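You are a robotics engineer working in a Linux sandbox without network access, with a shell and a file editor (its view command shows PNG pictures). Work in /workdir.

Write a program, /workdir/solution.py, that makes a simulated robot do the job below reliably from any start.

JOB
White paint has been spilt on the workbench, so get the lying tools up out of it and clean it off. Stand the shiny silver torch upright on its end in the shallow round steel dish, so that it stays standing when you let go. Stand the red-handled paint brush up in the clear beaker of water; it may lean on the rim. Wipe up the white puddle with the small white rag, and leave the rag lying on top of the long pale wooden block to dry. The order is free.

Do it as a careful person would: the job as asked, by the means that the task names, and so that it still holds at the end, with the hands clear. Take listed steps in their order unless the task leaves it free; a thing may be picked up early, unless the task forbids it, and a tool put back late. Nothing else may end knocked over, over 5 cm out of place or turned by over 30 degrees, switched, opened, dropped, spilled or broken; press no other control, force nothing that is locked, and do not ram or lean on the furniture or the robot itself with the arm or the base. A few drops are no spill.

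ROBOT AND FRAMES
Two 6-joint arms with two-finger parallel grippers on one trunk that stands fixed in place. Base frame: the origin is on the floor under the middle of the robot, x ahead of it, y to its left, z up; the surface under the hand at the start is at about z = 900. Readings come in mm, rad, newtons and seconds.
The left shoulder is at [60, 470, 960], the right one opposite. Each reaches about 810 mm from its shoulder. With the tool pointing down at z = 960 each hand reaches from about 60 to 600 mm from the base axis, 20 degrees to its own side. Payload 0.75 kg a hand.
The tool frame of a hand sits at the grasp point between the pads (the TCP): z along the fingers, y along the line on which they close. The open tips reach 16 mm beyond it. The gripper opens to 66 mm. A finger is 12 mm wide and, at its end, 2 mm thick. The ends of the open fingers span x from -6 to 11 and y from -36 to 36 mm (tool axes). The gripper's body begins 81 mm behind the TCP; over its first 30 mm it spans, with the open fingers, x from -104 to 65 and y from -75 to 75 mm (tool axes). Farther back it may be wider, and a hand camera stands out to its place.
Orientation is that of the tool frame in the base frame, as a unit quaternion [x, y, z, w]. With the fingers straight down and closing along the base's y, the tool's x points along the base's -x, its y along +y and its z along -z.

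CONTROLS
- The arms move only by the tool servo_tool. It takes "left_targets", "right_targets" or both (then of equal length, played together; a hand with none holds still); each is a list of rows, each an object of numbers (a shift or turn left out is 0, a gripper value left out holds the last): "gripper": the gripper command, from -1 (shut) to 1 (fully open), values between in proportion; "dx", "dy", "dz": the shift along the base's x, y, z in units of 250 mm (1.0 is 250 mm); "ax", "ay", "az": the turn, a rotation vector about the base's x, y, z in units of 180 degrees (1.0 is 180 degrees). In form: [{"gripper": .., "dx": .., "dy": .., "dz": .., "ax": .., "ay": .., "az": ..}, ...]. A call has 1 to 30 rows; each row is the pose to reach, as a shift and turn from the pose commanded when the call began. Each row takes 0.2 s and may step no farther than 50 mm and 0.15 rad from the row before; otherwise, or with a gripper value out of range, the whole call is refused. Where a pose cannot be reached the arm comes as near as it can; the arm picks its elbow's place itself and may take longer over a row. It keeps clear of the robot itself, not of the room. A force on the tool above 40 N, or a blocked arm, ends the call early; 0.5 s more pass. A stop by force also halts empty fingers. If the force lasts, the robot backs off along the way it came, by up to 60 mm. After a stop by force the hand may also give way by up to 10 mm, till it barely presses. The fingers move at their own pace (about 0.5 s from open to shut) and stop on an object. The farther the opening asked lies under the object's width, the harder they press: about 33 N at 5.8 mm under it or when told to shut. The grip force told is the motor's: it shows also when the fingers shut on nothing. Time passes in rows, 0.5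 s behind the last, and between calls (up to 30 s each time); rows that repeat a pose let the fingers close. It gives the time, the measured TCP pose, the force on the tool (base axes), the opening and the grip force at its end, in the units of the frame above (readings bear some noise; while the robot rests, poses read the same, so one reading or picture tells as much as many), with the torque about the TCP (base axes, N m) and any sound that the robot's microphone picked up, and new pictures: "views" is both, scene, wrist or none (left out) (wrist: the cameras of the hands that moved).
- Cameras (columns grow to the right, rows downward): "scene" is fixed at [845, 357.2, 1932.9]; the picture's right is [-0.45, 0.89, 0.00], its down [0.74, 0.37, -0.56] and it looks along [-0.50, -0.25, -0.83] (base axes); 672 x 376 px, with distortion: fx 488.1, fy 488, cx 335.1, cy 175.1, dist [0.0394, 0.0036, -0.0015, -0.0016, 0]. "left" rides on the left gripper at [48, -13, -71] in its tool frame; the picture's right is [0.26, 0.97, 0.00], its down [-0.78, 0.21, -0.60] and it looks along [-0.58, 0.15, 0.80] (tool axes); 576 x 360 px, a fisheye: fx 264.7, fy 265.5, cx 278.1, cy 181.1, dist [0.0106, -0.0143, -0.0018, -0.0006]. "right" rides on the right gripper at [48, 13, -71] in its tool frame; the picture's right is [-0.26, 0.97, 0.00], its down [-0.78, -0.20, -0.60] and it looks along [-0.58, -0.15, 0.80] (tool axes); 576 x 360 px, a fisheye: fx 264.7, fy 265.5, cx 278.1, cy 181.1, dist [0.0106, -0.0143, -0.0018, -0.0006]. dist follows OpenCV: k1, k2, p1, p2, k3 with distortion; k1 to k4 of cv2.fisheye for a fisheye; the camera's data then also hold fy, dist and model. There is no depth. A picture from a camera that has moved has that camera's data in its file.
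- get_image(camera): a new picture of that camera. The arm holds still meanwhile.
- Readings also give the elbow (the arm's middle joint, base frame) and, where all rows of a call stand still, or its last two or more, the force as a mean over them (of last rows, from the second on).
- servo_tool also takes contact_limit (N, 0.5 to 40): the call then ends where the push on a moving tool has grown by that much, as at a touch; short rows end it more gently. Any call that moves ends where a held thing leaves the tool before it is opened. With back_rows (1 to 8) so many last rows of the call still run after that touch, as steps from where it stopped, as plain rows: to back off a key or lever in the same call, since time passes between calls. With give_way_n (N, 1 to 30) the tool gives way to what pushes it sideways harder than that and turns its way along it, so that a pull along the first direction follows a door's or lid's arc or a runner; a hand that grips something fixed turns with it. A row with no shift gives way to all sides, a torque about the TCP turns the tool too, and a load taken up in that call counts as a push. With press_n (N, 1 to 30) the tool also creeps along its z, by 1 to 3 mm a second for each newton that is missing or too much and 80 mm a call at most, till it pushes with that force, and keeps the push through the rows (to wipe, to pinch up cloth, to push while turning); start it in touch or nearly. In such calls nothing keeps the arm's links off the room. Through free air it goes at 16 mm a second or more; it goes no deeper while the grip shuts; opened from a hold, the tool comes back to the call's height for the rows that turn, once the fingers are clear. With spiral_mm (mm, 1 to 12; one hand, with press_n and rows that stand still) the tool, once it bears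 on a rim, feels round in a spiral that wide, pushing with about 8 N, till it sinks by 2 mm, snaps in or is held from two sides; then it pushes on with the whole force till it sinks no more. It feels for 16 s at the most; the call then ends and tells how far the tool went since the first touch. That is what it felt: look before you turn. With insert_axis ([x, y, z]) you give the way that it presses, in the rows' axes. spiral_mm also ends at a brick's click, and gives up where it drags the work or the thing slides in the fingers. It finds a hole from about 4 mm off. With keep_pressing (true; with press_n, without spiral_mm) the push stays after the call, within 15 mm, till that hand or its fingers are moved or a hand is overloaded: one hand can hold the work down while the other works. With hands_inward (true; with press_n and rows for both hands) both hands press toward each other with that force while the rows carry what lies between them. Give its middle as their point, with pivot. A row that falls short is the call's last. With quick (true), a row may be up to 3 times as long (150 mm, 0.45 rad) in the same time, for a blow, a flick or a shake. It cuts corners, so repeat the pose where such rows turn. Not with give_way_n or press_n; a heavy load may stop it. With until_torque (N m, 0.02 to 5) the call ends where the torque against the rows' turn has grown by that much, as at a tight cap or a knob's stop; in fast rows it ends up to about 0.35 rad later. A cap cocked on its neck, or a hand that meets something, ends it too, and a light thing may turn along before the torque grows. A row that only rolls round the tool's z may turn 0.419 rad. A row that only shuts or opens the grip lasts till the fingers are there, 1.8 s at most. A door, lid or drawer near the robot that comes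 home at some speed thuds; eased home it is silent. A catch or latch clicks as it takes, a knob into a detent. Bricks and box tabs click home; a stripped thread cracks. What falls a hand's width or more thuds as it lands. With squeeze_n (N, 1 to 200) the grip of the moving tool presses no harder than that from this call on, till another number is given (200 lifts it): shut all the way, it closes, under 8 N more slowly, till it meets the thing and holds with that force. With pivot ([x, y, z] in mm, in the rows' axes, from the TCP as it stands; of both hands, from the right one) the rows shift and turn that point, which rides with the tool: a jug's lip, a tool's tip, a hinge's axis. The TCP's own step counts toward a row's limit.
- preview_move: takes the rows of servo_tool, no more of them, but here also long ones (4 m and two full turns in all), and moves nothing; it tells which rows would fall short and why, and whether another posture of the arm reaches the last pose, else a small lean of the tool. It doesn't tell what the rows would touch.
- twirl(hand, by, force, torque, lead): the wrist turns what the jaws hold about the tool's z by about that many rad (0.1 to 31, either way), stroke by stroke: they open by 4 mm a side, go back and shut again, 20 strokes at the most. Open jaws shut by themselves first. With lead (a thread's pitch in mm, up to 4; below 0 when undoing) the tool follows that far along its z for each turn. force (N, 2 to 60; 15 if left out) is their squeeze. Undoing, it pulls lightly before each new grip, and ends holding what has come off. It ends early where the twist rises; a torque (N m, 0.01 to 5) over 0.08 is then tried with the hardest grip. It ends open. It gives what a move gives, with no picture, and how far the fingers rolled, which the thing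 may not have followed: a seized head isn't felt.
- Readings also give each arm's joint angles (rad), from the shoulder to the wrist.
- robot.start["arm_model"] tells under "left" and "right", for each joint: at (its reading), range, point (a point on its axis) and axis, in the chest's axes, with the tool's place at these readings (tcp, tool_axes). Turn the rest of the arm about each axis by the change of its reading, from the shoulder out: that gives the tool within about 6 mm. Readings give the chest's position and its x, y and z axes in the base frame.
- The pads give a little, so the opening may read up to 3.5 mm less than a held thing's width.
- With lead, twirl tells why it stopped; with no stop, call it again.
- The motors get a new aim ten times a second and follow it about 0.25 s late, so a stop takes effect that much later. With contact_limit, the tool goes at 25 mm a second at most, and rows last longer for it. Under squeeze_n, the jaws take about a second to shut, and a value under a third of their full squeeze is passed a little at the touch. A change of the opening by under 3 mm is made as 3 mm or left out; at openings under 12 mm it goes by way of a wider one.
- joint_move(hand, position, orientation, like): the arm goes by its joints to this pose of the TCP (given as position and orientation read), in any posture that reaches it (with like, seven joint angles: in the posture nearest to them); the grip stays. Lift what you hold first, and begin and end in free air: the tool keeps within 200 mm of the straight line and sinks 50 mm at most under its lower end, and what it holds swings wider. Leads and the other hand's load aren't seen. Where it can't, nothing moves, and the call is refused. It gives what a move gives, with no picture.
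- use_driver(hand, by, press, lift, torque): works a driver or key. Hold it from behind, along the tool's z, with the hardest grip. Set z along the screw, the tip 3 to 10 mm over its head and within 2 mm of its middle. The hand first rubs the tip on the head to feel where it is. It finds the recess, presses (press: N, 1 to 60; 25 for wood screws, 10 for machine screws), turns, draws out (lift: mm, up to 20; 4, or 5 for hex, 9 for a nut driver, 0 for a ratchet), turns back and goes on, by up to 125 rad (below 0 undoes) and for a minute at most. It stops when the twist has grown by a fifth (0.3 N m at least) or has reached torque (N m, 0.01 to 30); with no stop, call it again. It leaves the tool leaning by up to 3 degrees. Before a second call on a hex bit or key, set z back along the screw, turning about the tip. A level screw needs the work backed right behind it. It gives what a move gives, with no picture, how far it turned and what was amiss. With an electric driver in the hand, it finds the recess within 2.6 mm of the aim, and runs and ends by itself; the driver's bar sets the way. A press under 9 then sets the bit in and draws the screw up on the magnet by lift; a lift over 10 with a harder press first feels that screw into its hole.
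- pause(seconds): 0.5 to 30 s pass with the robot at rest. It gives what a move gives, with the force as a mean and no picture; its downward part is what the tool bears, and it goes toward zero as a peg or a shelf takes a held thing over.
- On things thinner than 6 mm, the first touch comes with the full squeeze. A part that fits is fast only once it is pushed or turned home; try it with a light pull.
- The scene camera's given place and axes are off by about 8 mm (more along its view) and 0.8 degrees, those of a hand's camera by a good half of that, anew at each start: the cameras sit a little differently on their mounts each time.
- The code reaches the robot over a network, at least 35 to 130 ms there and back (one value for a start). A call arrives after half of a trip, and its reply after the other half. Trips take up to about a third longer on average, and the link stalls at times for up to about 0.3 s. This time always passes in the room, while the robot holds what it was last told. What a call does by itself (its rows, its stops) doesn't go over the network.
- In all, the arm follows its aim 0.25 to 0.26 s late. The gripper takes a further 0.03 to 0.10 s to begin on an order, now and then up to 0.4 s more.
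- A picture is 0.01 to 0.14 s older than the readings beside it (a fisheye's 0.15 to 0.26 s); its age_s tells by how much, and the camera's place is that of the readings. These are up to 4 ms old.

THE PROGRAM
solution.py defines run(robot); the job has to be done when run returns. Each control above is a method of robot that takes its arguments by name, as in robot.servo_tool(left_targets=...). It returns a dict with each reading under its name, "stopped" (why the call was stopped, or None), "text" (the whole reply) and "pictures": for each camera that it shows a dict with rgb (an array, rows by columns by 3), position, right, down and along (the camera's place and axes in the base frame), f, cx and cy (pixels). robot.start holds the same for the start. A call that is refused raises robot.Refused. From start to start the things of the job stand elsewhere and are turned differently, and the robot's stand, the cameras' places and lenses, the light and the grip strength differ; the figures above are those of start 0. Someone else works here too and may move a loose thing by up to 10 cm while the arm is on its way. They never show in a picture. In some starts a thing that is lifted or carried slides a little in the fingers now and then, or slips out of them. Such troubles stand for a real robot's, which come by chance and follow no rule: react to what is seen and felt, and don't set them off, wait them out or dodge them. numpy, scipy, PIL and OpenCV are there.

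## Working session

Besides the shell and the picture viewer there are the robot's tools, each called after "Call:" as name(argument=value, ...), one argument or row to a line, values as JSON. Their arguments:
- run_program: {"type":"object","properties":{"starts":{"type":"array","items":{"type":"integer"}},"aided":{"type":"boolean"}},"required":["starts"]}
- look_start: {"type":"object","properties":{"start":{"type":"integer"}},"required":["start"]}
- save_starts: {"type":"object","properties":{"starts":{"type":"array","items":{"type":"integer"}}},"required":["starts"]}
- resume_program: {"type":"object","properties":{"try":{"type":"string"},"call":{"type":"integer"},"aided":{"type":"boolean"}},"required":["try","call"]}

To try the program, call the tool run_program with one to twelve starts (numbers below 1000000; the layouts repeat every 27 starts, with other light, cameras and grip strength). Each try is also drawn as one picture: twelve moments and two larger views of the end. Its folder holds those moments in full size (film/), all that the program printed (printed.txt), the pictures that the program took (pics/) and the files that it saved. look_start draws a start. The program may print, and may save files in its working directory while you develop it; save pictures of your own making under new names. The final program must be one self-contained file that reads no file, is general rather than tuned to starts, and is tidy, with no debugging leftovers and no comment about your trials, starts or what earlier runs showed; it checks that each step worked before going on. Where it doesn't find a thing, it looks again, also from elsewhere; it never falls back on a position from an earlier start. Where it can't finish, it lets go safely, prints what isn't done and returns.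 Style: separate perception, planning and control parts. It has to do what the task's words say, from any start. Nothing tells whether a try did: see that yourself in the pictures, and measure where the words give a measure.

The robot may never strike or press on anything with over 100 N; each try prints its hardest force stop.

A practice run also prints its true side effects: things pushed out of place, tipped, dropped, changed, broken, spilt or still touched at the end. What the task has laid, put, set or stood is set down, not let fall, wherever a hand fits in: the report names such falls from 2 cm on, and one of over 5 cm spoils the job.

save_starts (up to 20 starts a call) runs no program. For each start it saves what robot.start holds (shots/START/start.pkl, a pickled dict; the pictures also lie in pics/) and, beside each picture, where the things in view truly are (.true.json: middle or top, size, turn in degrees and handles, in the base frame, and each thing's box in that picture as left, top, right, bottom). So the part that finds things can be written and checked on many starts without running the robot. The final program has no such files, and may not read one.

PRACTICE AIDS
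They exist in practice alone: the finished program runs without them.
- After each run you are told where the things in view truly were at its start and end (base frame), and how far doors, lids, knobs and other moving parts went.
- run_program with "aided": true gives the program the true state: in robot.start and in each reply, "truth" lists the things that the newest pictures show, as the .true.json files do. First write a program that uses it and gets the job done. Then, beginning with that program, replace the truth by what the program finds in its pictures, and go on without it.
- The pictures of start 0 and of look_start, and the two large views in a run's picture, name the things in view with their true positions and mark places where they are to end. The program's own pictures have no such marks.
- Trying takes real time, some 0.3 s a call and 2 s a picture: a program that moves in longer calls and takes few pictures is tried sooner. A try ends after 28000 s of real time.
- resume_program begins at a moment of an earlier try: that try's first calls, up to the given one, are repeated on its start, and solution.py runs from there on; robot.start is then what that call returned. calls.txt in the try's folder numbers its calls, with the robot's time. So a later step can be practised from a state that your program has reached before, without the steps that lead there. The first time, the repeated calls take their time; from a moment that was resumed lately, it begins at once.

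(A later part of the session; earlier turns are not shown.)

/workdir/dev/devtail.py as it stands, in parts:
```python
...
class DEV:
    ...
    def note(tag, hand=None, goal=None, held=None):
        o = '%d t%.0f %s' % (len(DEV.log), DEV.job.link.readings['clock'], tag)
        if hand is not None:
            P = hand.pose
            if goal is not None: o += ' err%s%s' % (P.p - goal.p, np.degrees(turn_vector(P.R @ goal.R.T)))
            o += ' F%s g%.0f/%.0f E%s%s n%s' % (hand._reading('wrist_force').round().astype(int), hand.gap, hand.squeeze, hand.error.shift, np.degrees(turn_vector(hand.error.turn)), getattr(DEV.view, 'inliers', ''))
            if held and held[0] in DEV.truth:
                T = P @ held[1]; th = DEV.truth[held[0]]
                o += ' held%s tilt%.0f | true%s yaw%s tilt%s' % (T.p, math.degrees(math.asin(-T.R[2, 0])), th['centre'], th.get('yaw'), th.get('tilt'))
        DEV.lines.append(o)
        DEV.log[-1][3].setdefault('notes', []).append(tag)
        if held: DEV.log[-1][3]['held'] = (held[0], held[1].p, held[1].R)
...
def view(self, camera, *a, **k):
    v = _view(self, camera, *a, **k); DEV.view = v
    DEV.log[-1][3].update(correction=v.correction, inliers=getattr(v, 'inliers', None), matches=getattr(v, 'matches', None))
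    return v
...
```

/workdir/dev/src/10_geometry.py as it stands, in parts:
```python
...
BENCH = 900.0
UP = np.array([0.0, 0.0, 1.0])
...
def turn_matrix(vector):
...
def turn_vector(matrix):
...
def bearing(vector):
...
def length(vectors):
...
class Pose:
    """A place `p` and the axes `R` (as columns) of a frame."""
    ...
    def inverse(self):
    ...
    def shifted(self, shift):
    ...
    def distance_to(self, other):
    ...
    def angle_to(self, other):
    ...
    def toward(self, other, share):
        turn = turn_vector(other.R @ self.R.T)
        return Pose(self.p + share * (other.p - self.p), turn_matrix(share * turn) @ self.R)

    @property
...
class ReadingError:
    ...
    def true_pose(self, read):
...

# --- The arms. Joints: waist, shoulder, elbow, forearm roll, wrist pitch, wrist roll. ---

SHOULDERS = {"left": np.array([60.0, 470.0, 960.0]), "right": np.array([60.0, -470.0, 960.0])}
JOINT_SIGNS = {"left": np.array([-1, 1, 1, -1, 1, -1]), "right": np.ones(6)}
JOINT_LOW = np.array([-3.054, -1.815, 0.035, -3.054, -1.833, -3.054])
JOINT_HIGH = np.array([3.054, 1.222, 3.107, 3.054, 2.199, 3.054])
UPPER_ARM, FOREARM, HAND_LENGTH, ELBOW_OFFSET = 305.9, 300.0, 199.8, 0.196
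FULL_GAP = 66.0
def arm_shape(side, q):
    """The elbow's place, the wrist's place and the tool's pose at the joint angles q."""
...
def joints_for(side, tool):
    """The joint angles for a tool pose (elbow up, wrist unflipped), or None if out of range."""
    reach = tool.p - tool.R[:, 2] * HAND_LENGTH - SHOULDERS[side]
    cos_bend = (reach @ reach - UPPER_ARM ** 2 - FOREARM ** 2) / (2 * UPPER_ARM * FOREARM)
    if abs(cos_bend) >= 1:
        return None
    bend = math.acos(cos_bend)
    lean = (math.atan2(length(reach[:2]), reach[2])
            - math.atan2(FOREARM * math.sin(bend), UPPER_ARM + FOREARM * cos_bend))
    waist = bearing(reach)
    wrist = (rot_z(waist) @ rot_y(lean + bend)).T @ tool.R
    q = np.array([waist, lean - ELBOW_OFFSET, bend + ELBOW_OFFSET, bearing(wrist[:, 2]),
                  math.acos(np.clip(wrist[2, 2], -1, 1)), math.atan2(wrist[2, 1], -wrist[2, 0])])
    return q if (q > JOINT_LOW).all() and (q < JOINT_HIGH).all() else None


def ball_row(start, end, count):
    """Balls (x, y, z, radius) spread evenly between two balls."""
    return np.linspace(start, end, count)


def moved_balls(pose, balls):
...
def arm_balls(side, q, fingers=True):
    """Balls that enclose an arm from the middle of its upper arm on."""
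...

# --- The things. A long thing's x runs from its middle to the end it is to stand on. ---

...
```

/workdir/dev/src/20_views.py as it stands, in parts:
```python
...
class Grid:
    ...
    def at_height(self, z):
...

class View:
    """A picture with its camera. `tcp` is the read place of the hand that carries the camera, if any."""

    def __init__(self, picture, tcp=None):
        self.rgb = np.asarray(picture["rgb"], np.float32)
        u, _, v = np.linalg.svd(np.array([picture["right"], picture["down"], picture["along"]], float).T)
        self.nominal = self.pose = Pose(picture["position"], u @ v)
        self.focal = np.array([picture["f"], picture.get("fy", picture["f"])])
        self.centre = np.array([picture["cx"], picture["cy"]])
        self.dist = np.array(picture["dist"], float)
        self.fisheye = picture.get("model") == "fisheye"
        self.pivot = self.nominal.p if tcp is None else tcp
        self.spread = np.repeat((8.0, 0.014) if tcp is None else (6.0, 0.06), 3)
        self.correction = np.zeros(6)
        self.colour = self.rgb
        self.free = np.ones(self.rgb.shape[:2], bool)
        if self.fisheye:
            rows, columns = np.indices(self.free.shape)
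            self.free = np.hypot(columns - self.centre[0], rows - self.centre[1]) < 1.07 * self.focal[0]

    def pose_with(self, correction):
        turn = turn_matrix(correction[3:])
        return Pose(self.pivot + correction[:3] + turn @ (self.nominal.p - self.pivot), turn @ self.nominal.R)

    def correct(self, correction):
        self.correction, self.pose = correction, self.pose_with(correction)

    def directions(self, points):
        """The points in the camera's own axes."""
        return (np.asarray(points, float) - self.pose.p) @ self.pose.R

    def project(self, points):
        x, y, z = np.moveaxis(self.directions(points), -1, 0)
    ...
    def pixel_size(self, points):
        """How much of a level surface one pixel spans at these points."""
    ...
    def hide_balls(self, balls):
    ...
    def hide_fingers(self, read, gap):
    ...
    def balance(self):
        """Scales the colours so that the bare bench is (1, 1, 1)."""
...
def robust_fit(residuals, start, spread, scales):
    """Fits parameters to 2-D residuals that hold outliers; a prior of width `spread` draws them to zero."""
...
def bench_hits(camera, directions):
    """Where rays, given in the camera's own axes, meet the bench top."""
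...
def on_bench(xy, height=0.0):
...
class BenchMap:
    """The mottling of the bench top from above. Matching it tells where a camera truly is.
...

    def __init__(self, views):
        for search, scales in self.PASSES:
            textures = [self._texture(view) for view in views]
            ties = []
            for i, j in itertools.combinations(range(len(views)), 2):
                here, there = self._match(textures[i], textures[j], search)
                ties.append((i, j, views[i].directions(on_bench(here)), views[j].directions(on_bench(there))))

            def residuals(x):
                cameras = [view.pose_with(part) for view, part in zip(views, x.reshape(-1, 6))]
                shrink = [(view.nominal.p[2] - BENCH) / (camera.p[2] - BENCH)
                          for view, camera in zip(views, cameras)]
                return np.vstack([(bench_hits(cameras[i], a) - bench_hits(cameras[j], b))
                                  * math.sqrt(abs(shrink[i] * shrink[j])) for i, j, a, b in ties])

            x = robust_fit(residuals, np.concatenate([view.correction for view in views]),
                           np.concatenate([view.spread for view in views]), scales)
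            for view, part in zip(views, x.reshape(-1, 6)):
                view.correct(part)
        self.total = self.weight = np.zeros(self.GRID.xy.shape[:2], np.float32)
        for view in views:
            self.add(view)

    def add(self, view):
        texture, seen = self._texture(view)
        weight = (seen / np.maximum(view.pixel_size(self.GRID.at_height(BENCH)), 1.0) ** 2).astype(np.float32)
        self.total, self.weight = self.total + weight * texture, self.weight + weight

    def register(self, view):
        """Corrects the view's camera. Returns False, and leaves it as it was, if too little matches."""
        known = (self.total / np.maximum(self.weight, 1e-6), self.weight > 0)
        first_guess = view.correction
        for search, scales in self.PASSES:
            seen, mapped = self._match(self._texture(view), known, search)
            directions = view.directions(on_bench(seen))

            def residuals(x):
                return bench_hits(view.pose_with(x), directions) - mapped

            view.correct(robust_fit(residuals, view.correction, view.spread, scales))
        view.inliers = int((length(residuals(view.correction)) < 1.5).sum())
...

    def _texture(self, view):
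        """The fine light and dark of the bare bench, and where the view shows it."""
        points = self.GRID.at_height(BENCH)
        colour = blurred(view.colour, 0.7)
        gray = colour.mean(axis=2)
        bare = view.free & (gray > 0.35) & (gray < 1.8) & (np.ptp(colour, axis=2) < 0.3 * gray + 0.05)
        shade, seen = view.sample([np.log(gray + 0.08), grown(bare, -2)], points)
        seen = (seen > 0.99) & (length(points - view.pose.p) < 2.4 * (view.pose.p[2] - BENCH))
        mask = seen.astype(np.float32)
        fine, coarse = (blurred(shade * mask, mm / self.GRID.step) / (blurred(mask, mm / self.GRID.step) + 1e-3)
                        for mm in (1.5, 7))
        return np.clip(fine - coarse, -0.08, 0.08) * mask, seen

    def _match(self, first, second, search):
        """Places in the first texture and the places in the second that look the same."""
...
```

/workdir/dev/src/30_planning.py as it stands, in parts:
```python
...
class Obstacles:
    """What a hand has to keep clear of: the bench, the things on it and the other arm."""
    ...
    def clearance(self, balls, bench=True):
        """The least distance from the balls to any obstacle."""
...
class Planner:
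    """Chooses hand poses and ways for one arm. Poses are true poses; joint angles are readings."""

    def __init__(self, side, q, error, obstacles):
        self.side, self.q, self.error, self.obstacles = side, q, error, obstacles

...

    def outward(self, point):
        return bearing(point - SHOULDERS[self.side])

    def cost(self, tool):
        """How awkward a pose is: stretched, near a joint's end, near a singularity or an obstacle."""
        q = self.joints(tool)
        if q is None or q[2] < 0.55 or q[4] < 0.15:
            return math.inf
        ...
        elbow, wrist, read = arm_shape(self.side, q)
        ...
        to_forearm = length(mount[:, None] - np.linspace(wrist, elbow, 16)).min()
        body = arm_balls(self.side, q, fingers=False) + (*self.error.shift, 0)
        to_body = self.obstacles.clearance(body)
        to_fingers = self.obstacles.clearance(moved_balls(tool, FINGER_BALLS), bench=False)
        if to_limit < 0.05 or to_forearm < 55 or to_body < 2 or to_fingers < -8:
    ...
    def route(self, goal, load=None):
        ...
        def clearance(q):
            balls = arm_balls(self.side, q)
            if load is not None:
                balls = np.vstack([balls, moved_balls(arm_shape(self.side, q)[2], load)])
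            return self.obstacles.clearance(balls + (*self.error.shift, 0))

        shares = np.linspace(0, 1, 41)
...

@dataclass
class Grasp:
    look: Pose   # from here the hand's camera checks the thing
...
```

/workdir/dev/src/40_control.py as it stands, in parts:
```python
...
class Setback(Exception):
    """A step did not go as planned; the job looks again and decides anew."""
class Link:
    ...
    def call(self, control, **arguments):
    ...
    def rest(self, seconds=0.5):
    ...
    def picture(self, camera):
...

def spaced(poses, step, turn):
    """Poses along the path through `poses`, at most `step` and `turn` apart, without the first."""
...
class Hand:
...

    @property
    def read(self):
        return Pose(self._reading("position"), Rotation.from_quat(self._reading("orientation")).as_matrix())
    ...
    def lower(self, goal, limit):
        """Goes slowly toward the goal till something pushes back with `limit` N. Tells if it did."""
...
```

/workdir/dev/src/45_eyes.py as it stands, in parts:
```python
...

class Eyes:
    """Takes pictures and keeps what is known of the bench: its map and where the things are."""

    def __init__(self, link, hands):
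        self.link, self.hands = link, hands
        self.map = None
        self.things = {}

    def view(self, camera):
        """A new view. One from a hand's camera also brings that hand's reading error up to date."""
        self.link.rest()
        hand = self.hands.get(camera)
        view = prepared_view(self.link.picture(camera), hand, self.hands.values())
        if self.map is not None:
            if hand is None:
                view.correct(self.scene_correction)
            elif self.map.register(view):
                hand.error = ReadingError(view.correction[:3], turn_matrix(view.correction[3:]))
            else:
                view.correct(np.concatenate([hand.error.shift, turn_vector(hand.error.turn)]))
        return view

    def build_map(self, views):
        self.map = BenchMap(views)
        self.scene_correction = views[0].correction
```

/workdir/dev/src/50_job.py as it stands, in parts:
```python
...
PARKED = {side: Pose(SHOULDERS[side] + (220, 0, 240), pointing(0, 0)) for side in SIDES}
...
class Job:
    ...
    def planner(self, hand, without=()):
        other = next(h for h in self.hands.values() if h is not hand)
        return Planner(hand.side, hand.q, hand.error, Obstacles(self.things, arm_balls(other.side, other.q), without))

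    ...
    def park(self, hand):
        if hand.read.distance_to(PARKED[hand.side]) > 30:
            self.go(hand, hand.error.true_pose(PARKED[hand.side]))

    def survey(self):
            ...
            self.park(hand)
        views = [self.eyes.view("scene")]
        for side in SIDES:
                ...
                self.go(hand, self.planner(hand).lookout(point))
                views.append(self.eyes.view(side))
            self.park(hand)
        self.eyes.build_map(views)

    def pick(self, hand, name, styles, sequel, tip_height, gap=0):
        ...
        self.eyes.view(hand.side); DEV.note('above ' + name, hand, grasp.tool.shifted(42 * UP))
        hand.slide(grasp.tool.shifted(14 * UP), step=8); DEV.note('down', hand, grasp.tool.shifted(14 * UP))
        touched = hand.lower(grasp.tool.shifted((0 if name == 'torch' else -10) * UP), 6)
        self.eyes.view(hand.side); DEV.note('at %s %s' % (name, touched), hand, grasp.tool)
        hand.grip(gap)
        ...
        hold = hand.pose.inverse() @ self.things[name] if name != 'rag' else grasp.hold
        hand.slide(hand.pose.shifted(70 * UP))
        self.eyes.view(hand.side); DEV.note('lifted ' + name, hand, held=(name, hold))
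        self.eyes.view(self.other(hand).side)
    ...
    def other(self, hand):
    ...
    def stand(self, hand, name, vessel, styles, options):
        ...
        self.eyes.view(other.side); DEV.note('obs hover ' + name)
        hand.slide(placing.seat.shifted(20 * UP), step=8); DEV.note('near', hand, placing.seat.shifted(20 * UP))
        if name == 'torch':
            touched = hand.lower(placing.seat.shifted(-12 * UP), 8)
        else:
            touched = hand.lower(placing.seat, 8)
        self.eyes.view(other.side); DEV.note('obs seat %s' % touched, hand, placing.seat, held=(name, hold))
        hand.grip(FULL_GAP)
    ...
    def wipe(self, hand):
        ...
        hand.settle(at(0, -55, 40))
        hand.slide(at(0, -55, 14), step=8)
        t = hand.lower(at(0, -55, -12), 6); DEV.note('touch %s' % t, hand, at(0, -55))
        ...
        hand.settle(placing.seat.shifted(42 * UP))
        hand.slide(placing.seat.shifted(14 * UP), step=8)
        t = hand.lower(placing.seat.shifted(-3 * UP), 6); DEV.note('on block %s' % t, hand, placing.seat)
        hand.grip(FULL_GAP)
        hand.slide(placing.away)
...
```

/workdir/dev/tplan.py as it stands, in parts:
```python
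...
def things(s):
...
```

```bash
cd /workdir && python - <<'E'
import re
p='/workdir/dev/src/10_geometry.py'; s=open(p).read()
i=s.index('@dataclass\nclass ReadingError'); j=s.index('# --- The arms.')
s=s[:i]+s[j:]
s=s.replace('''    @property
    def yaw(self):''','''    def offset_to(self, other):
        """The shift and the turn (as a rotation vector) that lead to the other pose."""
        return np.concatenate([other.p - self.p, turn_vector(other.R @ self.R.T)])

    def offset_by(self, offset):
        return Pose(self.p + offset[:3], turn_matrix(offset[3:]) @ self.R)

    @property
    def yaw(self):''')
s=s.replace('''        turn = turn_vector(other.R @ self.R.T)
        return Pose(self.p + share * (other.p - self.p), turn_matrix(share * turn) @ self.R)
''','''        return self.offset_by(share * self.offset_to(other))
''')
s=s.replace('(elbow up, wrist unflipped), or None if out of range.','(elbow up, wrist unflipped), or None if it lies too far off.')
s=s.replace('''    q = np.array([waist, lean - ELBOW_OFFSET, bend + ELBOW_OFFSET, bearing(wrist[:, 2]),
                  math.acos(np.clip(wrist[2, 2], -1, 1)), math.atan2(wrist[2, 1], -wrist[2, 0])])
    return q if (q > JOINT_LOW).all() and (q < JOINT_HIGH).all() else None
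''','''    return np.array([waist, lean - ELBOW_OFFSET, bend + ELBOW_OFFSET, bearing(wrist[:, 2]),
                     math.acos(np.clip(wrist[2, 2], -1, 1)), math.atan2(wrist[2, 1], -wrist[2, 0])])


class Calibration:
    """How an arm truly lies against its joint readings, learned from where its camera is found to be.

    The unknowns: six joint offsets, the sag of shoulder, elbow and wrist under their load,
    the arm's place on the bench map, and the camera's seat on the hand.
    """

    SPREAD = np.array([0.025, 0.02, 0.025, 0.05, 0.05, 0.04, 0.008, 0.008, 0.008,
                       4, 4, 3, 3, 3, 3, 0.008, 0.008, 0.008])
    NOISE = np.array([1.5, 1.5, 1.5, 0.006, 0.006, 0.006])

    def __init__(self, side):
        self.side = side
        self.unknowns = np.zeros(len(self.SPREAD))
        self.covariance = np.diag(self.SPREAD ** 2)

    @staticmethod
    def _offsets(q, unknowns):
        upper, fore = math.sin(q[1] + ELBOW_OFFSET), math.sin(q[1] + q[2])
        hand = fore * math.cos(q[4]) + math.cos(q[1] + q[2]) * math.sin(q[4]) * math.cos(q[3])
        loads = np.array([1.7 * upper + fore + 0.2 * hand, fore + 0.2 * hand, hand * math.cos(q[3])])
        offsets = unknowns[:6].copy()
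        offsets[[1, 2, 4]] += unknowns[6:9] * loads
        return offsets

    def _tool(self, q, unknowns):
        return arm_shape(self.side, q + self._offsets(q, unknowns))[2].shifted(unknowns[9:12])

    def _carrier(self, q, unknowns):
        return self._tool(q, unknowns) @ Pose(unknowns[12:15], turn_matrix(unknowns[15:]))

    def tool(self, q):
        """The true pose of the tool."""
        return self._tool(q, self.unknowns)

    def carrier(self, q):
        """The pose that the tool would have if its camera sat just where it is said to."""
        return self._carrier(q, self.unknowns)

    def balls(self, q, fingers=True):
        return arm_balls(self.side, q + self._offsets(q, self.unknowns), fingers) + (*self.unknowns[9:12], 0)

    def joints(self, tool):
        """The joint readings at which the tool truly has this pose, or None if it is out of reach."""
        q = joints_for(self.side, tool.shifted(-self.unknowns[9:12]))
        if q is None:
            return None
        q = q - self._offsets(q, self.unknowns)
        return q if (q > JOINT_LOW).all() and (q < JOINT_HIGH).all() else None

    def learn(self, q, carrier):
        expected = self.carrier(q)
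        slope = np.column_stack([expected.offset_to(self._carrier(q, self.unknowns + step)) * 1e5
                                 for step in 1e-5 * np.eye(len(self.SPREAD))])
        spread = self.covariance @ slope.T
        gain = spread @ np.linalg.inv(slope @ spread + np.diag(self.NOISE ** 2))
        self.unknowns = self.unknowns + gain @ expected.offset_to(carrier)
        self.covariance = self.covariance - gain @ spread.T
''')
# keep balls above Calibration
i=s.index('def ball_row'); j=s.index('# --- The things.'); k=s.index('class Calibration')
s=s[:k]+s[i:j]+s[k:i]+s[j:]
open(p,'w').write(s)

p='/workdir/dev/src/20_views.py'; s=open(p).read()
i=s.index('class View:'); j=s.index('    def directions(')
s=s[:i]+'''class View:
    """A picture with its camera. `free` marks the pixels that the robot does not cover."""

    def __init__(self, picture):
        self.rgb = self.colour = np.asarray(picture["rgb"], np.float32)
        u, _, v = np.linalg.svd(np.array([picture["right"], picture["down"], picture["along"]], float).T)
        self.pose = Pose(picture["position"], u @ v)
        self.focal = np.array([picture["f"], picture.get("fy", picture["f"])])
        self.centre = np.array([picture["cx"], picture["cy"]])
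        self.dist = np.array(picture["dist"], float)
        self.fisheye = picture.get("model") == "fisheye"
        self.free = np.ones(self.rgb.shape[:2], bool)
        if self.fisheye:
            rows, columns = np.indices(self.free.shape)
            self.free = np.hypot(columns - self.centre[0], rows - self.centre[1]) < 1.07 * self.focal[0]
        self.carrier, self.mount = self.pose, Pose((0, 0, 0))

    def mount_on(self, read):
        """Notes that the camera rides on a hand which has this read pose."""
        self.carrier, self.mount = read, read.inverse() @ self.pose

    def carry_to(self, carrier):
        self.carrier, self.pose = carrier, carrier @ self.mount

'''+s[j:]
i=s.index('    def __init__(self, views):'); j=s.index('    def _texture(')
s=s[:i]+'''    def __init__(self, views):
        given = [view.carrier for view in views]
        spread = np.concatenate([np.repeat((6.0, 0.06) if view.fisheye else (8.0, 0.014), 3) for view in views])
        heights = np.array([view.pose.p[2] - BENCH for view in views])
        offsets = np.zeros(len(spread))
        for search, scales in self.PASSES:
            textures = [self._texture(view) for view in views]
            ties = []
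            for i, j in itertools.combinations(range(len(views)), 2):
                here, there = self._match(textures[i], textures[j], search)
                ties.append((i, j, views[i].directions(on_bench(here)), views[j].directions(on_bench(there))))

            def residuals(x):
                cameras = [carrier.offset_by(offset) @ view.mount
                           for view, carrier, offset in zip(views, given, x.reshape(-1, 6))]
                # Without this factor, lowering all cameras would pass for a better fit.
                scale = np.sqrt(heights / np.abs([camera.p[2] - BENCH for camera in cameras]))
                return np.vstack([(bench_hits(cameras[i], a) - bench_hits(cameras[j], b)) * scale[i] * scale[j]
                                  for i, j, a, b in ties])

            offsets = robust_fit(residuals, offsets, spread, scales)
            for view, carrier, offset in zip(views, given, offsets.reshape(-1, 6)):
                view.carry_to(carrier.offset_by(offset))
        self.total = self.weight = np.zeros(self.GRID.xy.shape[:2], np.float32)
        for view in views:
            self.add(view)

    def add(self, view):
        texture, seen = self._texture(view)
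        weight = (seen / np.maximum(view.pixel_size(self.GRID.at_height(BENCH)), 1.0) ** 2).astype(np.float32)
        self.total, self.weight = self.total + weight * texture, self.weight + weight

    def register(self, view):
        """Corrects the view's camera. Returns False, and leaves it as it was, if too little matches."""
        known = (self.total / np.maximum(self.weight, 1e-6), self.weight > 0)
        expected, offset = view.carrier, np.zeros(6)
        for search, scales in ((20, (6, 3, 1.5)), self.PASSES[-1]):
            seen, mapped = self._match(self._texture(view), known, search)
            directions = view.directions(on_bench(seen))

            def residuals(x):
                return bench_hits(expected.offset_by(x) @ view.mount, directions) - mapped

            offset = robust_fit(residuals, offset, np.repeat((4.0, 0.025), 3), scales)
            view.carry_to(expected.offset_by(offset))
        view.inliers = int((length(residuals(offset)) < 1.5).sum())
        view.offset = offset
        if view.inliers < 45:
            view.carry_to(expected)
        return view.inliers >= 45

'''+s[j:]
open(p,'w').write(s)

p='/workdir/dev/src/30_planning.py'; s=open(p).read()
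i=s.index('    def __init__(self, side, q, error'); j=s.index('    def outward')
s=s[:i]+'''    def __init__(self, arm, q, obstacles):
        self.arm, self.side, self.q, self.obstacles = arm, arm.side, q, obstacles
        self.joints = arm.joints

'''+s[j:]
s=s.replace('''        body = arm_balls(self.side, q, fingers=False) + (*self.error.shift, 0)
        to_body = self.obstacles.clearance(body)
''','''        to_body = self.obstacles.clearance(self.arm.balls(q, fingers=False))
''')
s=s.replace('''            balls = arm_balls(self.side, q)
            if load is not None:
                balls = np.vstack([balls, moved_balls(arm_shape(self.side, q)[2], load)])
            return self.obstacles.clearance(balls + (*self.error.shift, 0))
''','''            balls = self.arm.balls(q)
            if load is not None:
                balls = np.vstack([balls, moved_balls(self.arm.tool(q), load)])
            return self.obstacles.clearance(balls)
''')
open(p,'w').write(s)

p='/workdir/dev/src/40_control.py'; s=open(p).read()
i=s.index('def spaced')
s=s[:i]+'''def spaced(side, way, step, turn):
    """Joint angles along a way, so close that the tool goes `step` or turns `turn` between them."""
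    poses = [arm_shape(side, q)[2] for q in way]
    marks = np.cumsum([0] + [max(a.distance_to(b) / step, a.angle_to(b) / turn, np.abs(change).max() / 0.15, 1e-6)
                             for a, b, change in zip(poses, poses[1:], np.diff(way, axis=0))])
    places = np.linspace(0, marks[-1], math.ceil(marks[-1]) + 1)
    return np.column_stack([np.interp(places, marks, joint) for joint in np.transpose(way)])


class Hand:
    """One arm with its gripper. Its methods take true poses.

    A joint does not move until its command leads it by some play, so the commands lead by as much.
    """

    ROWS_PER_CALL = 24

    def __init__(self, link, side):
        self.link, self.side, self.arm = link, side, Calibration(side)
        self.lead = np.zeros(6)

    def _reading(self, name):
        return np.array(self.link.readings[f"{self.side}_{name}"], float)

    @property
    def q(self):
        return np.delete(self._reading("joint angles"), 2) * JOINT_SIGNS[self.side]

    @property
    def read(self):
        return Pose(self._reading("position"), Rotation.from_quat(self._reading("orientation")).as_matrix())

    @property
    def pose(self):
        return self.arm.tool(self.q)

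    @property
    def gap(self):
        return float(self._reading("finger_gap"))

    @property
    def squeeze(self):
        return float(self._reading("gripper_force"))

    def _servo(self, rows, **options):
        stopped = self.link.call("servo_tool", **{f"{self.side}_targets": rows}, **options)["stopped"]
        if stopped:
            self.lead = np.zeros(6)
            if "left the tool" in stopped:
                raise Setback("the thing slipped out of the fingers")
        return bool(stopped)

    def _play_at(self, q):
        reach = length((arm_shape(self.side, q)[1] - SHOULDERS[self.side])[:2])
        return np.array([0.002, 0.004 + 3.5e-5 * reach, 0.009, 0.005, 0.006, 0.003])

    def _send(self, way, **options):
        """Sends a way in joint angles as one call; its first entry stands for the present command."""
        first_lead, commands = self.lead, [arm_shape(self.side, way[0])[2]]
        for before, q in zip(way, way[1:]):
            play = self._play_at(q)
            self.lead = np.clip(self.lead + 10 * (q - before), -play, play)
            last, command = commands[-1], arm_shape(self.side, q + self.lead - first_lead)[2]
            parts = math.ceil(max(last.distance_to(command) / 47, last.angle_to(command) / 0.14, 1))
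            commands += [last.toward(command, (part + 1) / parts) for part in range(parts)]
        units = np.repeat((250, math.pi), 3)
        return self._servo([dict(zip(("dx", "dy", "dz", "ax", "ay", "az"), (commands[0].offset_to(c) / units).tolist()))
                            for c in commands[1:31]], **options)

    def _follow(self, way, step, turn):
        """Follows a way in joint angles. Joint friction alone can cause a stop, so only a second one counts."""
        last_stop = None
        while len(way):
            way = spaced(self.side, np.vstack([self.q, way]), step, turn)
            rows = math.ceil((len(way) - 1) / math.ceil((len(way) - 1) / self.ROWS_PER_CALL))
            if not self._send(way[:rows + 1]):
                way = way[rows + 1:]
            elif last_stop is not None and np.abs(self.q - last_stop).max() < 0.06:
                raise Setback(f"the {self.side} arm is blocked")
            else:
                last_stop = self.q
                nearest = np.argmin(length(way[:rows + 1] - self.q))
                way = way[min(nearest + 1, len(way) - 1):]

    def _line(self, *poses):
        """The joint angles along straight lines through the poses, without the first."""
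        way = [self.arm.joints(a.toward(b, share)) for a, b in zip(poses, poses[1:])
               for share in np.linspace(0, 1, math.ceil(a.distance_to(b) / 10 + a.angle_to(b) / 0.1) + 2)[1:]]
        if any(q is None for q in way) or np.abs(np.diff([self.q] + way, axis=0)).max() > 0.8:
            raise Setback(f"the {self.side} arm cannot follow the line")
        return np.array(way)

    def travel(self, way, gently=False):
        self._follow(way[1:], *((22, 0.08) if gently else (34, 0.11)))

    def slide(self, *goals, step=12.0):
        """Goes on straight lines through the goals, `step` mm in each row of 0.2 s."""
        self._follow(self._line(self.pose, *goals), step, 0.06)

    def settle(self, goal, within=2.5):
        """Goes to the goal and works off what the soft joints leave over."""
        for _ in range(3):
            if self.pose.distance_to(goal) < within and self.pose.angle_to(goal) < 0.02:
                break
            self.slide(goal)

    def rub(self, *poses, step=4.0):
        """Moves the command along lines through the poses, taking no notice of where the hand is held back.

        The first pose stands for the present command. Tells whether a force stopped the move.
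        """
        way = spaced(self.side, np.vstack([self.arm.joints(poses[0]), self._line(*poses)]), step, 0.04)
        return any(self._send(way[start:start + self.ROWS_PER_CALL + 1])
                   for start in range(0, len(way) - 1, self.ROWS_PER_CALL))

    def touch_down(self, goal, beyond):
        """Goes down to the goal and `beyond` it, then eases off till the hand barely presses.

        Returns by how much the hand was held back.
        """
        self.settle(goal.shifted(12 * UP), within=2)
        deepest = goal.shifted(-beyond * UP)
        if self.rub(self.pose, deepest, step=3):
            return self.pose.p[2] - deepest.p[2]
        held_back = self.pose.p[2] - deepest.p[2]
        if held_back > 1.5:
            self.rub(deepest, deepest.shifted(held_back * UP))
        return held_back

    def grip(self, gap):
        """Moves the fingers toward an opening and waits for them."""
        for _ in range(3):
            if not self._servo([{"gripper": 2 * gap / FULL_GAP - 1}] * 2):
                break
'''
open(p,'w').write(s)

p='/workdir/dev/src/45_eyes.py'
open(p,'w').write('''

class Eyes:
    """Takes pictures and keeps what is known of the bench: its map and where the things are."""

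    def __init__(self, link, hands):
        self.link, self.hands = link, hands
        self.map = self.scene_camera = None
        self.things = {}
        self.last_seen_from = {}

    def view(self, camera):
        """A new view with its camera's true pose. One from a hand also improves that arm's calibration."""
        self.link.rest()
        return self.view_of(camera, self.link.picture(camera))

    def view_of(self, camera, picture):
        view, carrier = View(picture), self.hands.get(camera)
        if carrier is not None:
            view.mount_on(carrier.read)
            view.hide_fingers(carrier.read, carrier.gap)
            view.carry_to(carrier.arm.carrier(carrier.q))
            view.q = carrier.q
        elif self.scene_camera is not None:
            view.carry_to(self.scene_camera)
        for hand in self.hands.values():
            if hand is not carrier:
                view.hide_balls(hand.arm.balls(hand.q) + (0, 0, 0, 8))
        view.balance()
        if carrier is not None and self.map is not None and self.map.register(view):
            self._learn(carrier, view)
        return view

    def _learn(self, hand, view):
        if np.abs(view.q - self.last_seen_from.get(hand.side, 9)).max() > 0.02:
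            hand.arm.learn(view.q, view.carrier)
            self.last_seen_from[hand.side] = view.q

    def build_map(self, scene, hand_views):
        self.map = BenchMap([scene] + [view for _, view in hand_views])
        self.scene_camera = scene.carrier
        for hand, view in hand_views:
            self._learn(hand, view)
''')

p='/workdir/dev/src/50_job.py'; s=open(p).read()
s=s.replace("Planner(hand.side, hand.q, hand.error, Obstacles(self.things, arm_balls(other.side, other.q), without))","Planner(hand.arm, hand.q, Obstacles(self.things, other.arm.balls(other.q), without))")
s=s.replace("hand.read.distance_to(PARKED[hand.side])","hand.pose.distance_to(PARKED[hand.side])").replace("hand.error.true_pose(PARKED[hand.side])","PARKED[hand.side]")
s=s.replace('views = [self.eyes.view("scene")]','scene, views = self.eyes.view("scene"), []').replace("views.append(self.eyes.view(side))","views.append((hand, self.eyes.view(side)))").replace("build_map(views)","build_map(scene, views)")
s=s.replace('''        hand.slide(grasp.tool.shifted(14 * UP), step=8); DEV.note('down', hand, grasp.tool.shifted(14 * UP))
        touched = hand.lower(grasp.tool.shifted((0 if name == 'torch' else -10) * UP), 6)
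''','''        touched = '%.1f' % hand.touch_down(grasp.tool, {'torch': 0, 'brush': 3, 'rag': 6}[name])
''')
s=s.replace('''        hand.slide(placing.seat.shifted(20 * UP), step=8); DEV.note('near', hand, placing.seat.shifted(20 * UP))
        if name == 'torch':
            touched = hand.lower(placing.seat.shifted(-12 * UP), 8)
        else:
            touched = hand.lower(placing.seat, 8)
''','''        hand.slide(placing.hover.shifted(-20 * UP), step=8); DEV.note('first', hand, placing.hover.shifted(-20 * UP))
        hand.slide(placing.seat.shifted(12 * UP), step=8); DEV.note('near', hand, placing.seat.shifted(12 * UP))
        touched = '%.1f' % hand.touch_down(placing.seat, 6 if name == 'torch' else 0)
''')
i=s.index("        hand.slide(at(0, -55, 14), step=8)"); j=s.index("        hand.slide(hand.pose.shifted(70 * UP))\n        placing")
s=s[:i]+'''        t = hand.touch_down(at(0, -55), 6); DEV.note('touch %.1f' % t, hand, at(0, -55))
        z = hand.pose.p[2] - at(0, -55).p[2]
        last = hand.pose
        for a, c in ((0, 55), (20, 55), (20, -55), (-20, -55), (-20, 55), (0, 55), (0, -55)) * 2:
            hand.rub(last, at(a, c, z - 2), step=4); last = at(a, c, z - 2); DEV.note('stroke', hand, at(a, c, z))
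'''+s[j:]
s=s.replace('''        hand.slide(placing.seat.shifted(14 * UP), step=8)
        t = hand.lower(placing.seat.shifted(-3 * UP), 6); DEV.note('on block %s' % t, hand, placing.seat)
''','''        t = hand.touch_down(placing.seat, 1); DEV.note('on block %.1f' % t, hand, placing.seat)
''')
open(p,'w').write(s)

p='/workdir/dev/devtail.py'; s=open(p).read()
s=s.replace("E%s%s n%s' % (hand._reading('wrist_force').round().astype(int), hand.gap, hand.squeeze, hand.error.shift, np.degrees(turn_vector(hand.error.turn)), getattr(DEV.view, 'inliers', ''))","' % (hand._reading('wrist_force').round().astype(int), hand.gap, hand.squeeze)\n            if DEV.log[-1][0] == 'get_image' and hasattr(DEV.view, 'offset'): o += 'reg%s%s n%d' % (DEV.view.offset[:3].round().astype(int), np.degrees(DEV.view.offset[3:]), DEV.view.inliers)")
s=s.replace("correction=v.correction, inliers=getattr(v, 'inliers', None), matches=getattr(v, 'matches', None))","pose=(v.pose.p, v.pose.R), inliers=getattr(v, 'inliers', None), unknowns={s: h.arm.unknowns for s, h in self.hands.items()})")
open(p,'w').write(s)
E
dev/build.sh truth
```

```text
(no output)
```

Call:
run_program(
  starts=[4],
  aided=true,
)

```text
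start 4: the program ran to its end; ended at 260 s after 178 calls; force stops 0; side effects: none; picture: runs/018_start4/film.png
truly, at the start (base frame, mm): torch middle [360.0, 228.0, 922.0], turned -86.0 degrees; steel parts dish middle [587.0, 100.0, 921.0], turned 78.0 degrees; paint brush middle [410.0, -408.0, 908.0], turned 89.0 degrees; water beaker middle [519.0, -62.0, 960.0], turned 93.0 degrees; white rag middle [545.0, 241.0, 903.0], its own corners [[492.0, 257.0, 903.0], [564.0, 193.0, 903.0], [597.0, 223.0, 903.0], [525.0, 287.0, 903.0]], 100% lying open; maple offcut middle [437.0, 415.0, 910.0], turned 54.0 degrees; guitar neck middle [154.0, -771.0, 992.0], turned -21.0 degrees; inner neck holder bar middle [209.0, -807.0, 1020.0], turned to -0.0 degrees (shut 0.0, open 110.0); sanding block middle [578.0, -539.0, 910.0], turned -42.0 degrees; sixth tuning peg middle [-14.0, -662.0, 975.0], turned to 0.0 degrees (shut 0.0, open 360.0); high E guitar string middle [274.0, -824.0, 944.0]; B guitar string middle [250.0, -821.0, 941.0]; outer neck holder bar middle [45.0, -746.0, 980.0], turned to 0.6 degrees (shut 0.0, open 110.0); G guitar string middle [232.0, -815.0, 933.0]; D guitar string middle [227.0, -820.0, 930.0]; A guitar string middle [232.0, -833.0, 932.0]
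truly, at the end (base frame, mm): torch middle [568.0, 97.0, 996.0], turned -12.0 degrees; steel parts dish middle [587.0, 100.0, 921.0], turned 79.0 degrees; paint brush middle [408.0, -413.0, 908.0], turned 86.0 degrees; water beaker middle [519.0, -62.0, 960.0], turned 93.0 degrees; white rag middle [426.0, 430.0, 925.0], its own corners [[428.0, 475.0, 922.0], [389.0, 414.0, 923.0], [417.0, 384.0, 923.0], [462.0, 451.0, 923.0]], 74% lying open; maple offcut middle [428.0, 421.0, 910.0], turned 55.0 degrees; guitar neck middle [154.0, -771.0, 992.0], turned -21.0 degrees; inner neck holder bar middle [209.0, -807.0, 1020.0], turned to -0.0 degrees (shut 0.0, open 110.0); sixth tuning peg middle [-14.0, -662.0, 975.0], turned to 0.0 degrees (shut 0.0, open 360.0); old bridge plate middle [550.0, 500.0, 906.0], turned -90.0 degrees; sanding block middle [578.0, -539.0, 910.0], turned -42.0 degrees; outer neck holder bar middle [45.0, -746.0, 980.0], turned to 0.6 degrees (shut 0.0, open 110.0); high E guitar string middle [274.0, -824.0, 944.0]; B guitar string middle [250.0, -821.0, 941.0]; G guitar string middle [232.0, -815.0, 933.0]; fifth tuning peg middle [-49.0, -651.0, 966.0], turned to 0.0 degrees (shut 0.0, open 360.0)
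truly, parts that move: inner neck holder bar turns from 0 (shut) to 110 (open) degrees: -0 at the start, -0 to -0 on the way, -0 at the end; sixth tuning peg turns from 0 (shut) to 360 (open) degrees: 0 at the start, 0 to 0 on the way, 0 at the end; outer neck holder bar turns from 0 (shut) to 110 (open) degrees: 0.6 at the start, 0.6 to 0.6 on the way, 0.6 at the end; fifth tuning peg turns from 0 (shut) to 360 (open) degrees: 0 at the start, 0 to 0 on the way, 0 at the end; cleaner start key slides from 0 (shut) to 2 (open) mm: -0 at the start, -0 to -0 on the way, -0 at the end; buffing wheel turns from 0 (shut) to 360 (open) degrees: 0 at the start, 0 to 0 on the way, 0 at the end; cleaner lid turns from 0 (shut) to 105 (open) degrees: -0 at the start, -0 to -0 on the way, -0 at the end; buffer power key slides from 0 (shut) to 2 (open) mm: -0 at the start, -0 to -0 on the way, -0 at the end
setback the thing slipped out of the fingers
```

```bash
cd /workdir && cat runs/018_start4/notes.txt | sed 's/  */ /g; s/\[ /[/g' | cut -c1-200
```

```text
22 t25 watch F[-8 -9 -9] g66/0 reg[0 -4 -4][-0.2 -0. -0.1] n154
25 t30 look torch err[-3.8 2.3 -8.8][0.2 1.9 -0.1] F[3 -1 8] g66/0 reg[-1 3 0][-0.4 0.4 -0.1] n132
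26 t31 above err[0.2 1.6 -0.9][0.3 0.2 -0.3] F[2 0 6] g66/0 
28 t32 above torch err[0.7 1.6 -1.7][0.2 0.1 -0.2] F[0 1 6] g66/0 reg[-1 0 0][0. 0.2 0.1] n165
32 t36 at torch 0.4 err[-0.5 -0.9 0.1][-0.2 -0. 0.1] F[3 0 12] g66/0 reg[-1 -1 0][0.3 -0.1 0.4] n46
35 t39 shut torch err[-1.3 -1.7 -0.1][-0.5 -0. -0.2] F[2 0 13] g27/33 reg[-1 1 0][0.1 0.1 -0.3] n62
38 t42 lifted torch F[1 0 -12] g27/33 reg[0 1 1][0.1 0. -0.2] n155 held[352.1 229.1 985.9] tilt3 | true[353.0, 229.0, 990.0] yaw-85.0 tilt5
44 t51 short of dish F[-7 14 -5] g26/33 reg[-6 -4 0][-0.1 0.5 -0.9] n100 held[457.9 107. 1070.6] tilt89 | true[446.0, 102.0, 1070.0] yaw-177.0 tilt87
46 t52 obs short torch
48 t54 obs short torch
52 t58 hover dish err[-0.8 -0.1 -3.5][0.5 -0.1 -0.5] F[4 -5 3] g26/33 reg[-1 1 1][0.1 0.2 -0.1] n89 held[586.3 100.1 1052.1] tilt89 | true[575.0, 97.0, 1050.0] yaw147.0 tilt88
54 t59 obs hover torch
55 t60 first err[-0.1 0.5 5.3][-0.4 -0.1 0. ] F[3 -3 4] g26/33 
56 t62 near err[1.3 0.7 -1.3][-0.3 -0.1 0.4] F[3 -3 3] g26/32 
60 t66 obs seat 9.7 err[-0.8 -1.3 4.3][0.1 -0. -0.4] F[-2 0 -10] g26/34 reg[0 -1 0][-0.1 -0.1 0.2] n136 held[586.2 98.7 1000.3] tilt90 | true[574.0, 95.0, 999.0] yaw150.0 tilt88
64 t70 away err[0. 2.1 3.3][0.4 -0.2 0.4] F[13 -13 -2] g66/0 reg[0 1 0][-0.1 -0.3 -0. ] n83 held[523.3 119. 1032.8] tilt90 | true[568.0, 97.0, 996.0] yaw-12.0 tilt93
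68 t79 check torch
70 t80 check torch
73 t84 watch F[7 -3 9] g66/0 reg[0 0 -2][0.1 -0.1 0. ] n204
73 t84 check torch
78 t94 watch F[-8 -13 -6] g66/0 reg[1 -1 1][-0.1 0. -0. ] n165
81 t98 look rag err[-4.8 -0.4 -8.6][0.5 1.2 0.2] F[3 0 7] g66/0 reg[-2 0 -1][-0. -0.1 -0.3] n141
82 t100 above err[0.3 0.7 -0.1][-0.2 -0.3 -0.4] F[-15 6 0] g66/0 
84 t101 above rag err[1.2 0. -0.8][-0.3 -0.3 -0.4] F[-13 5 1] g66/0 reg[-2 0 -2][-0.1 0.1 -0.6] n206
89 t106 at rag 5.4 err[-0.3 -2.1 0.8][0. 0. -0.7] F[-4 1 -9] g66/0 reg[-1 0 0][-0.7 0.5 0.7] n5
92 t109 shut rag err[-0.2 -2.1 2.2][0.1 0. -0.8] F[-3 0 -3] g11/1 reg[-1 0 0][-0. -0.1 -0.1] n2
95 t112 lifted rag F[-1 1 -10] g11/0 reg[-2 -1 -2][0.1 0.2 -0.2] n124 held[547.7 237. 972. ] tilt0 | true[544.0, 236.0, 973.0] yawNone tiltNone
104 t127 touch 4.0 err[-0.6 -0.7 -1.2][-0.1 0.1 -0.4] F[-1 2 -10] g11/1 
106 t133 stroke err[-8.9 -5.1 -0.1][-1. 0.7 -0.5] F[-18 15 6] g10/0 
107 t135 stroke err[1.1 3.1 -0.7][-0.3 0.3 0.4] F[-15 23 4] g10/0 
109 t142 stroke err[4.2 2.4 -0.7][-0.6 -0.3 0.6] F[11 -18 -1] g10/0 
110 t145 stroke err[-1.6 -1. -0.9][-0.6 0.3 0.3] F[8 -19 -2] g10/1 
112 t151 stroke err[-7.9 -4.7 -0.6][-1.1 1.2 -0.2] F[-15 12 2] g10/0 
113 t153 stroke err[0.4 2.9 -0.2][-0.7 0.6 0.2] F[-12 16 0] g10/0 
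115 t160 stroke err[1.6 2.2 -0.8][-0.5 0.3 0.2] F[11 -17 -1] g10/2 
117 t167 stroke err[-8.9 -2.7 -1. ][-1.1 1.5 -0.3] F[-16 13 2] g10/0 
118 t168 stroke err[0.8 3.4 0.4][-0.8 0.9 0.3] F[-14 21 4] g10/0 
120 t175 stroke err[2.8 2.1 -0.7][-0.8 0.5 0.5] F[11 -16 -2] g10/2 
121 t178 stroke err[-1.6 0.7 -1.6][-0.9 1.1 0.3] F[9 -17 -3] g10/1 
123 t185 stroke err[-7.9 -3.6 0.1][-1.5 1.7 -0.4] F[-15 13 2] g10/0 
124 t186 stroke err[0.8 4. -1.1][-0.9 1.4 0.2] F[-12 18 2] g10/1 
126 t193 stroke err[1.8 1.4 -0.7][-0.8 1. 0.2] F[11 -16 -1] g10/1 
131 t202 wiped
133 t203 over block
135 t204 over block err[1.1 -0.5 3.9][-2.5 1.8 0.2] F[-13 -3 -3] g10/1 reg[1 0 -1][-0.5 0.5 -0.3] n135
141 t211 on block 0.6 err[0.2 1.1 -0.4][0.3 -0.2 -0. ] F[3 1 8] g10/1 
145 t215 away rag F[-2 -1 -8] g66/0 reg[0 -1 -1][-0.2 0.1 -0.2] n159
148 t221 watch F[18 -2 9] g66/0 reg[0 -1 0][-0.3 0.3 -0.1] n125
148 t221 check rag
152 t228 check rag
155 t231 watch F[0 0 6] g66/0 reg[2 1 -1][-0.1 -0.2 0.1] n166
158 t236 look brush err[-1.7 0.2 -5.7][0.7 1. -0.4] F[0 0 6] g66/0 reg[1 -2 2][-0.1 0.4 -0. ] n106
160 t238 above err[-0.1 1.6 -0.7][0.2 -0.3 0.2] F[14 -1 1] g66/0 
162 t239 above brush err[-0.3 1.7 -0.7][0.2 -0.3 0.2] F[14 -2 1] g66/0 reg[0 0 2][-0. -0.1 -0.1] n125
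168 t245 at brush 4.6 err[1.1 -0.3 2.9][-0.1 0.5 -0. ] F[1 0 -9] g66/0 reg[1 0 3][0.2 0.8 0.2] n85
171 t248 shut brush err[2.2 -0.1 4.1][0.1 0.2 -0.3] F[0 0 -3] g28/33 reg[1 -1 2][0.7 0.5 0. ] n85
172 STOP stopped in row 6 (right hand): the held thing left the tool; the commanded pose is now the
176 t253 setback F[4 0 3] g0/26 
```

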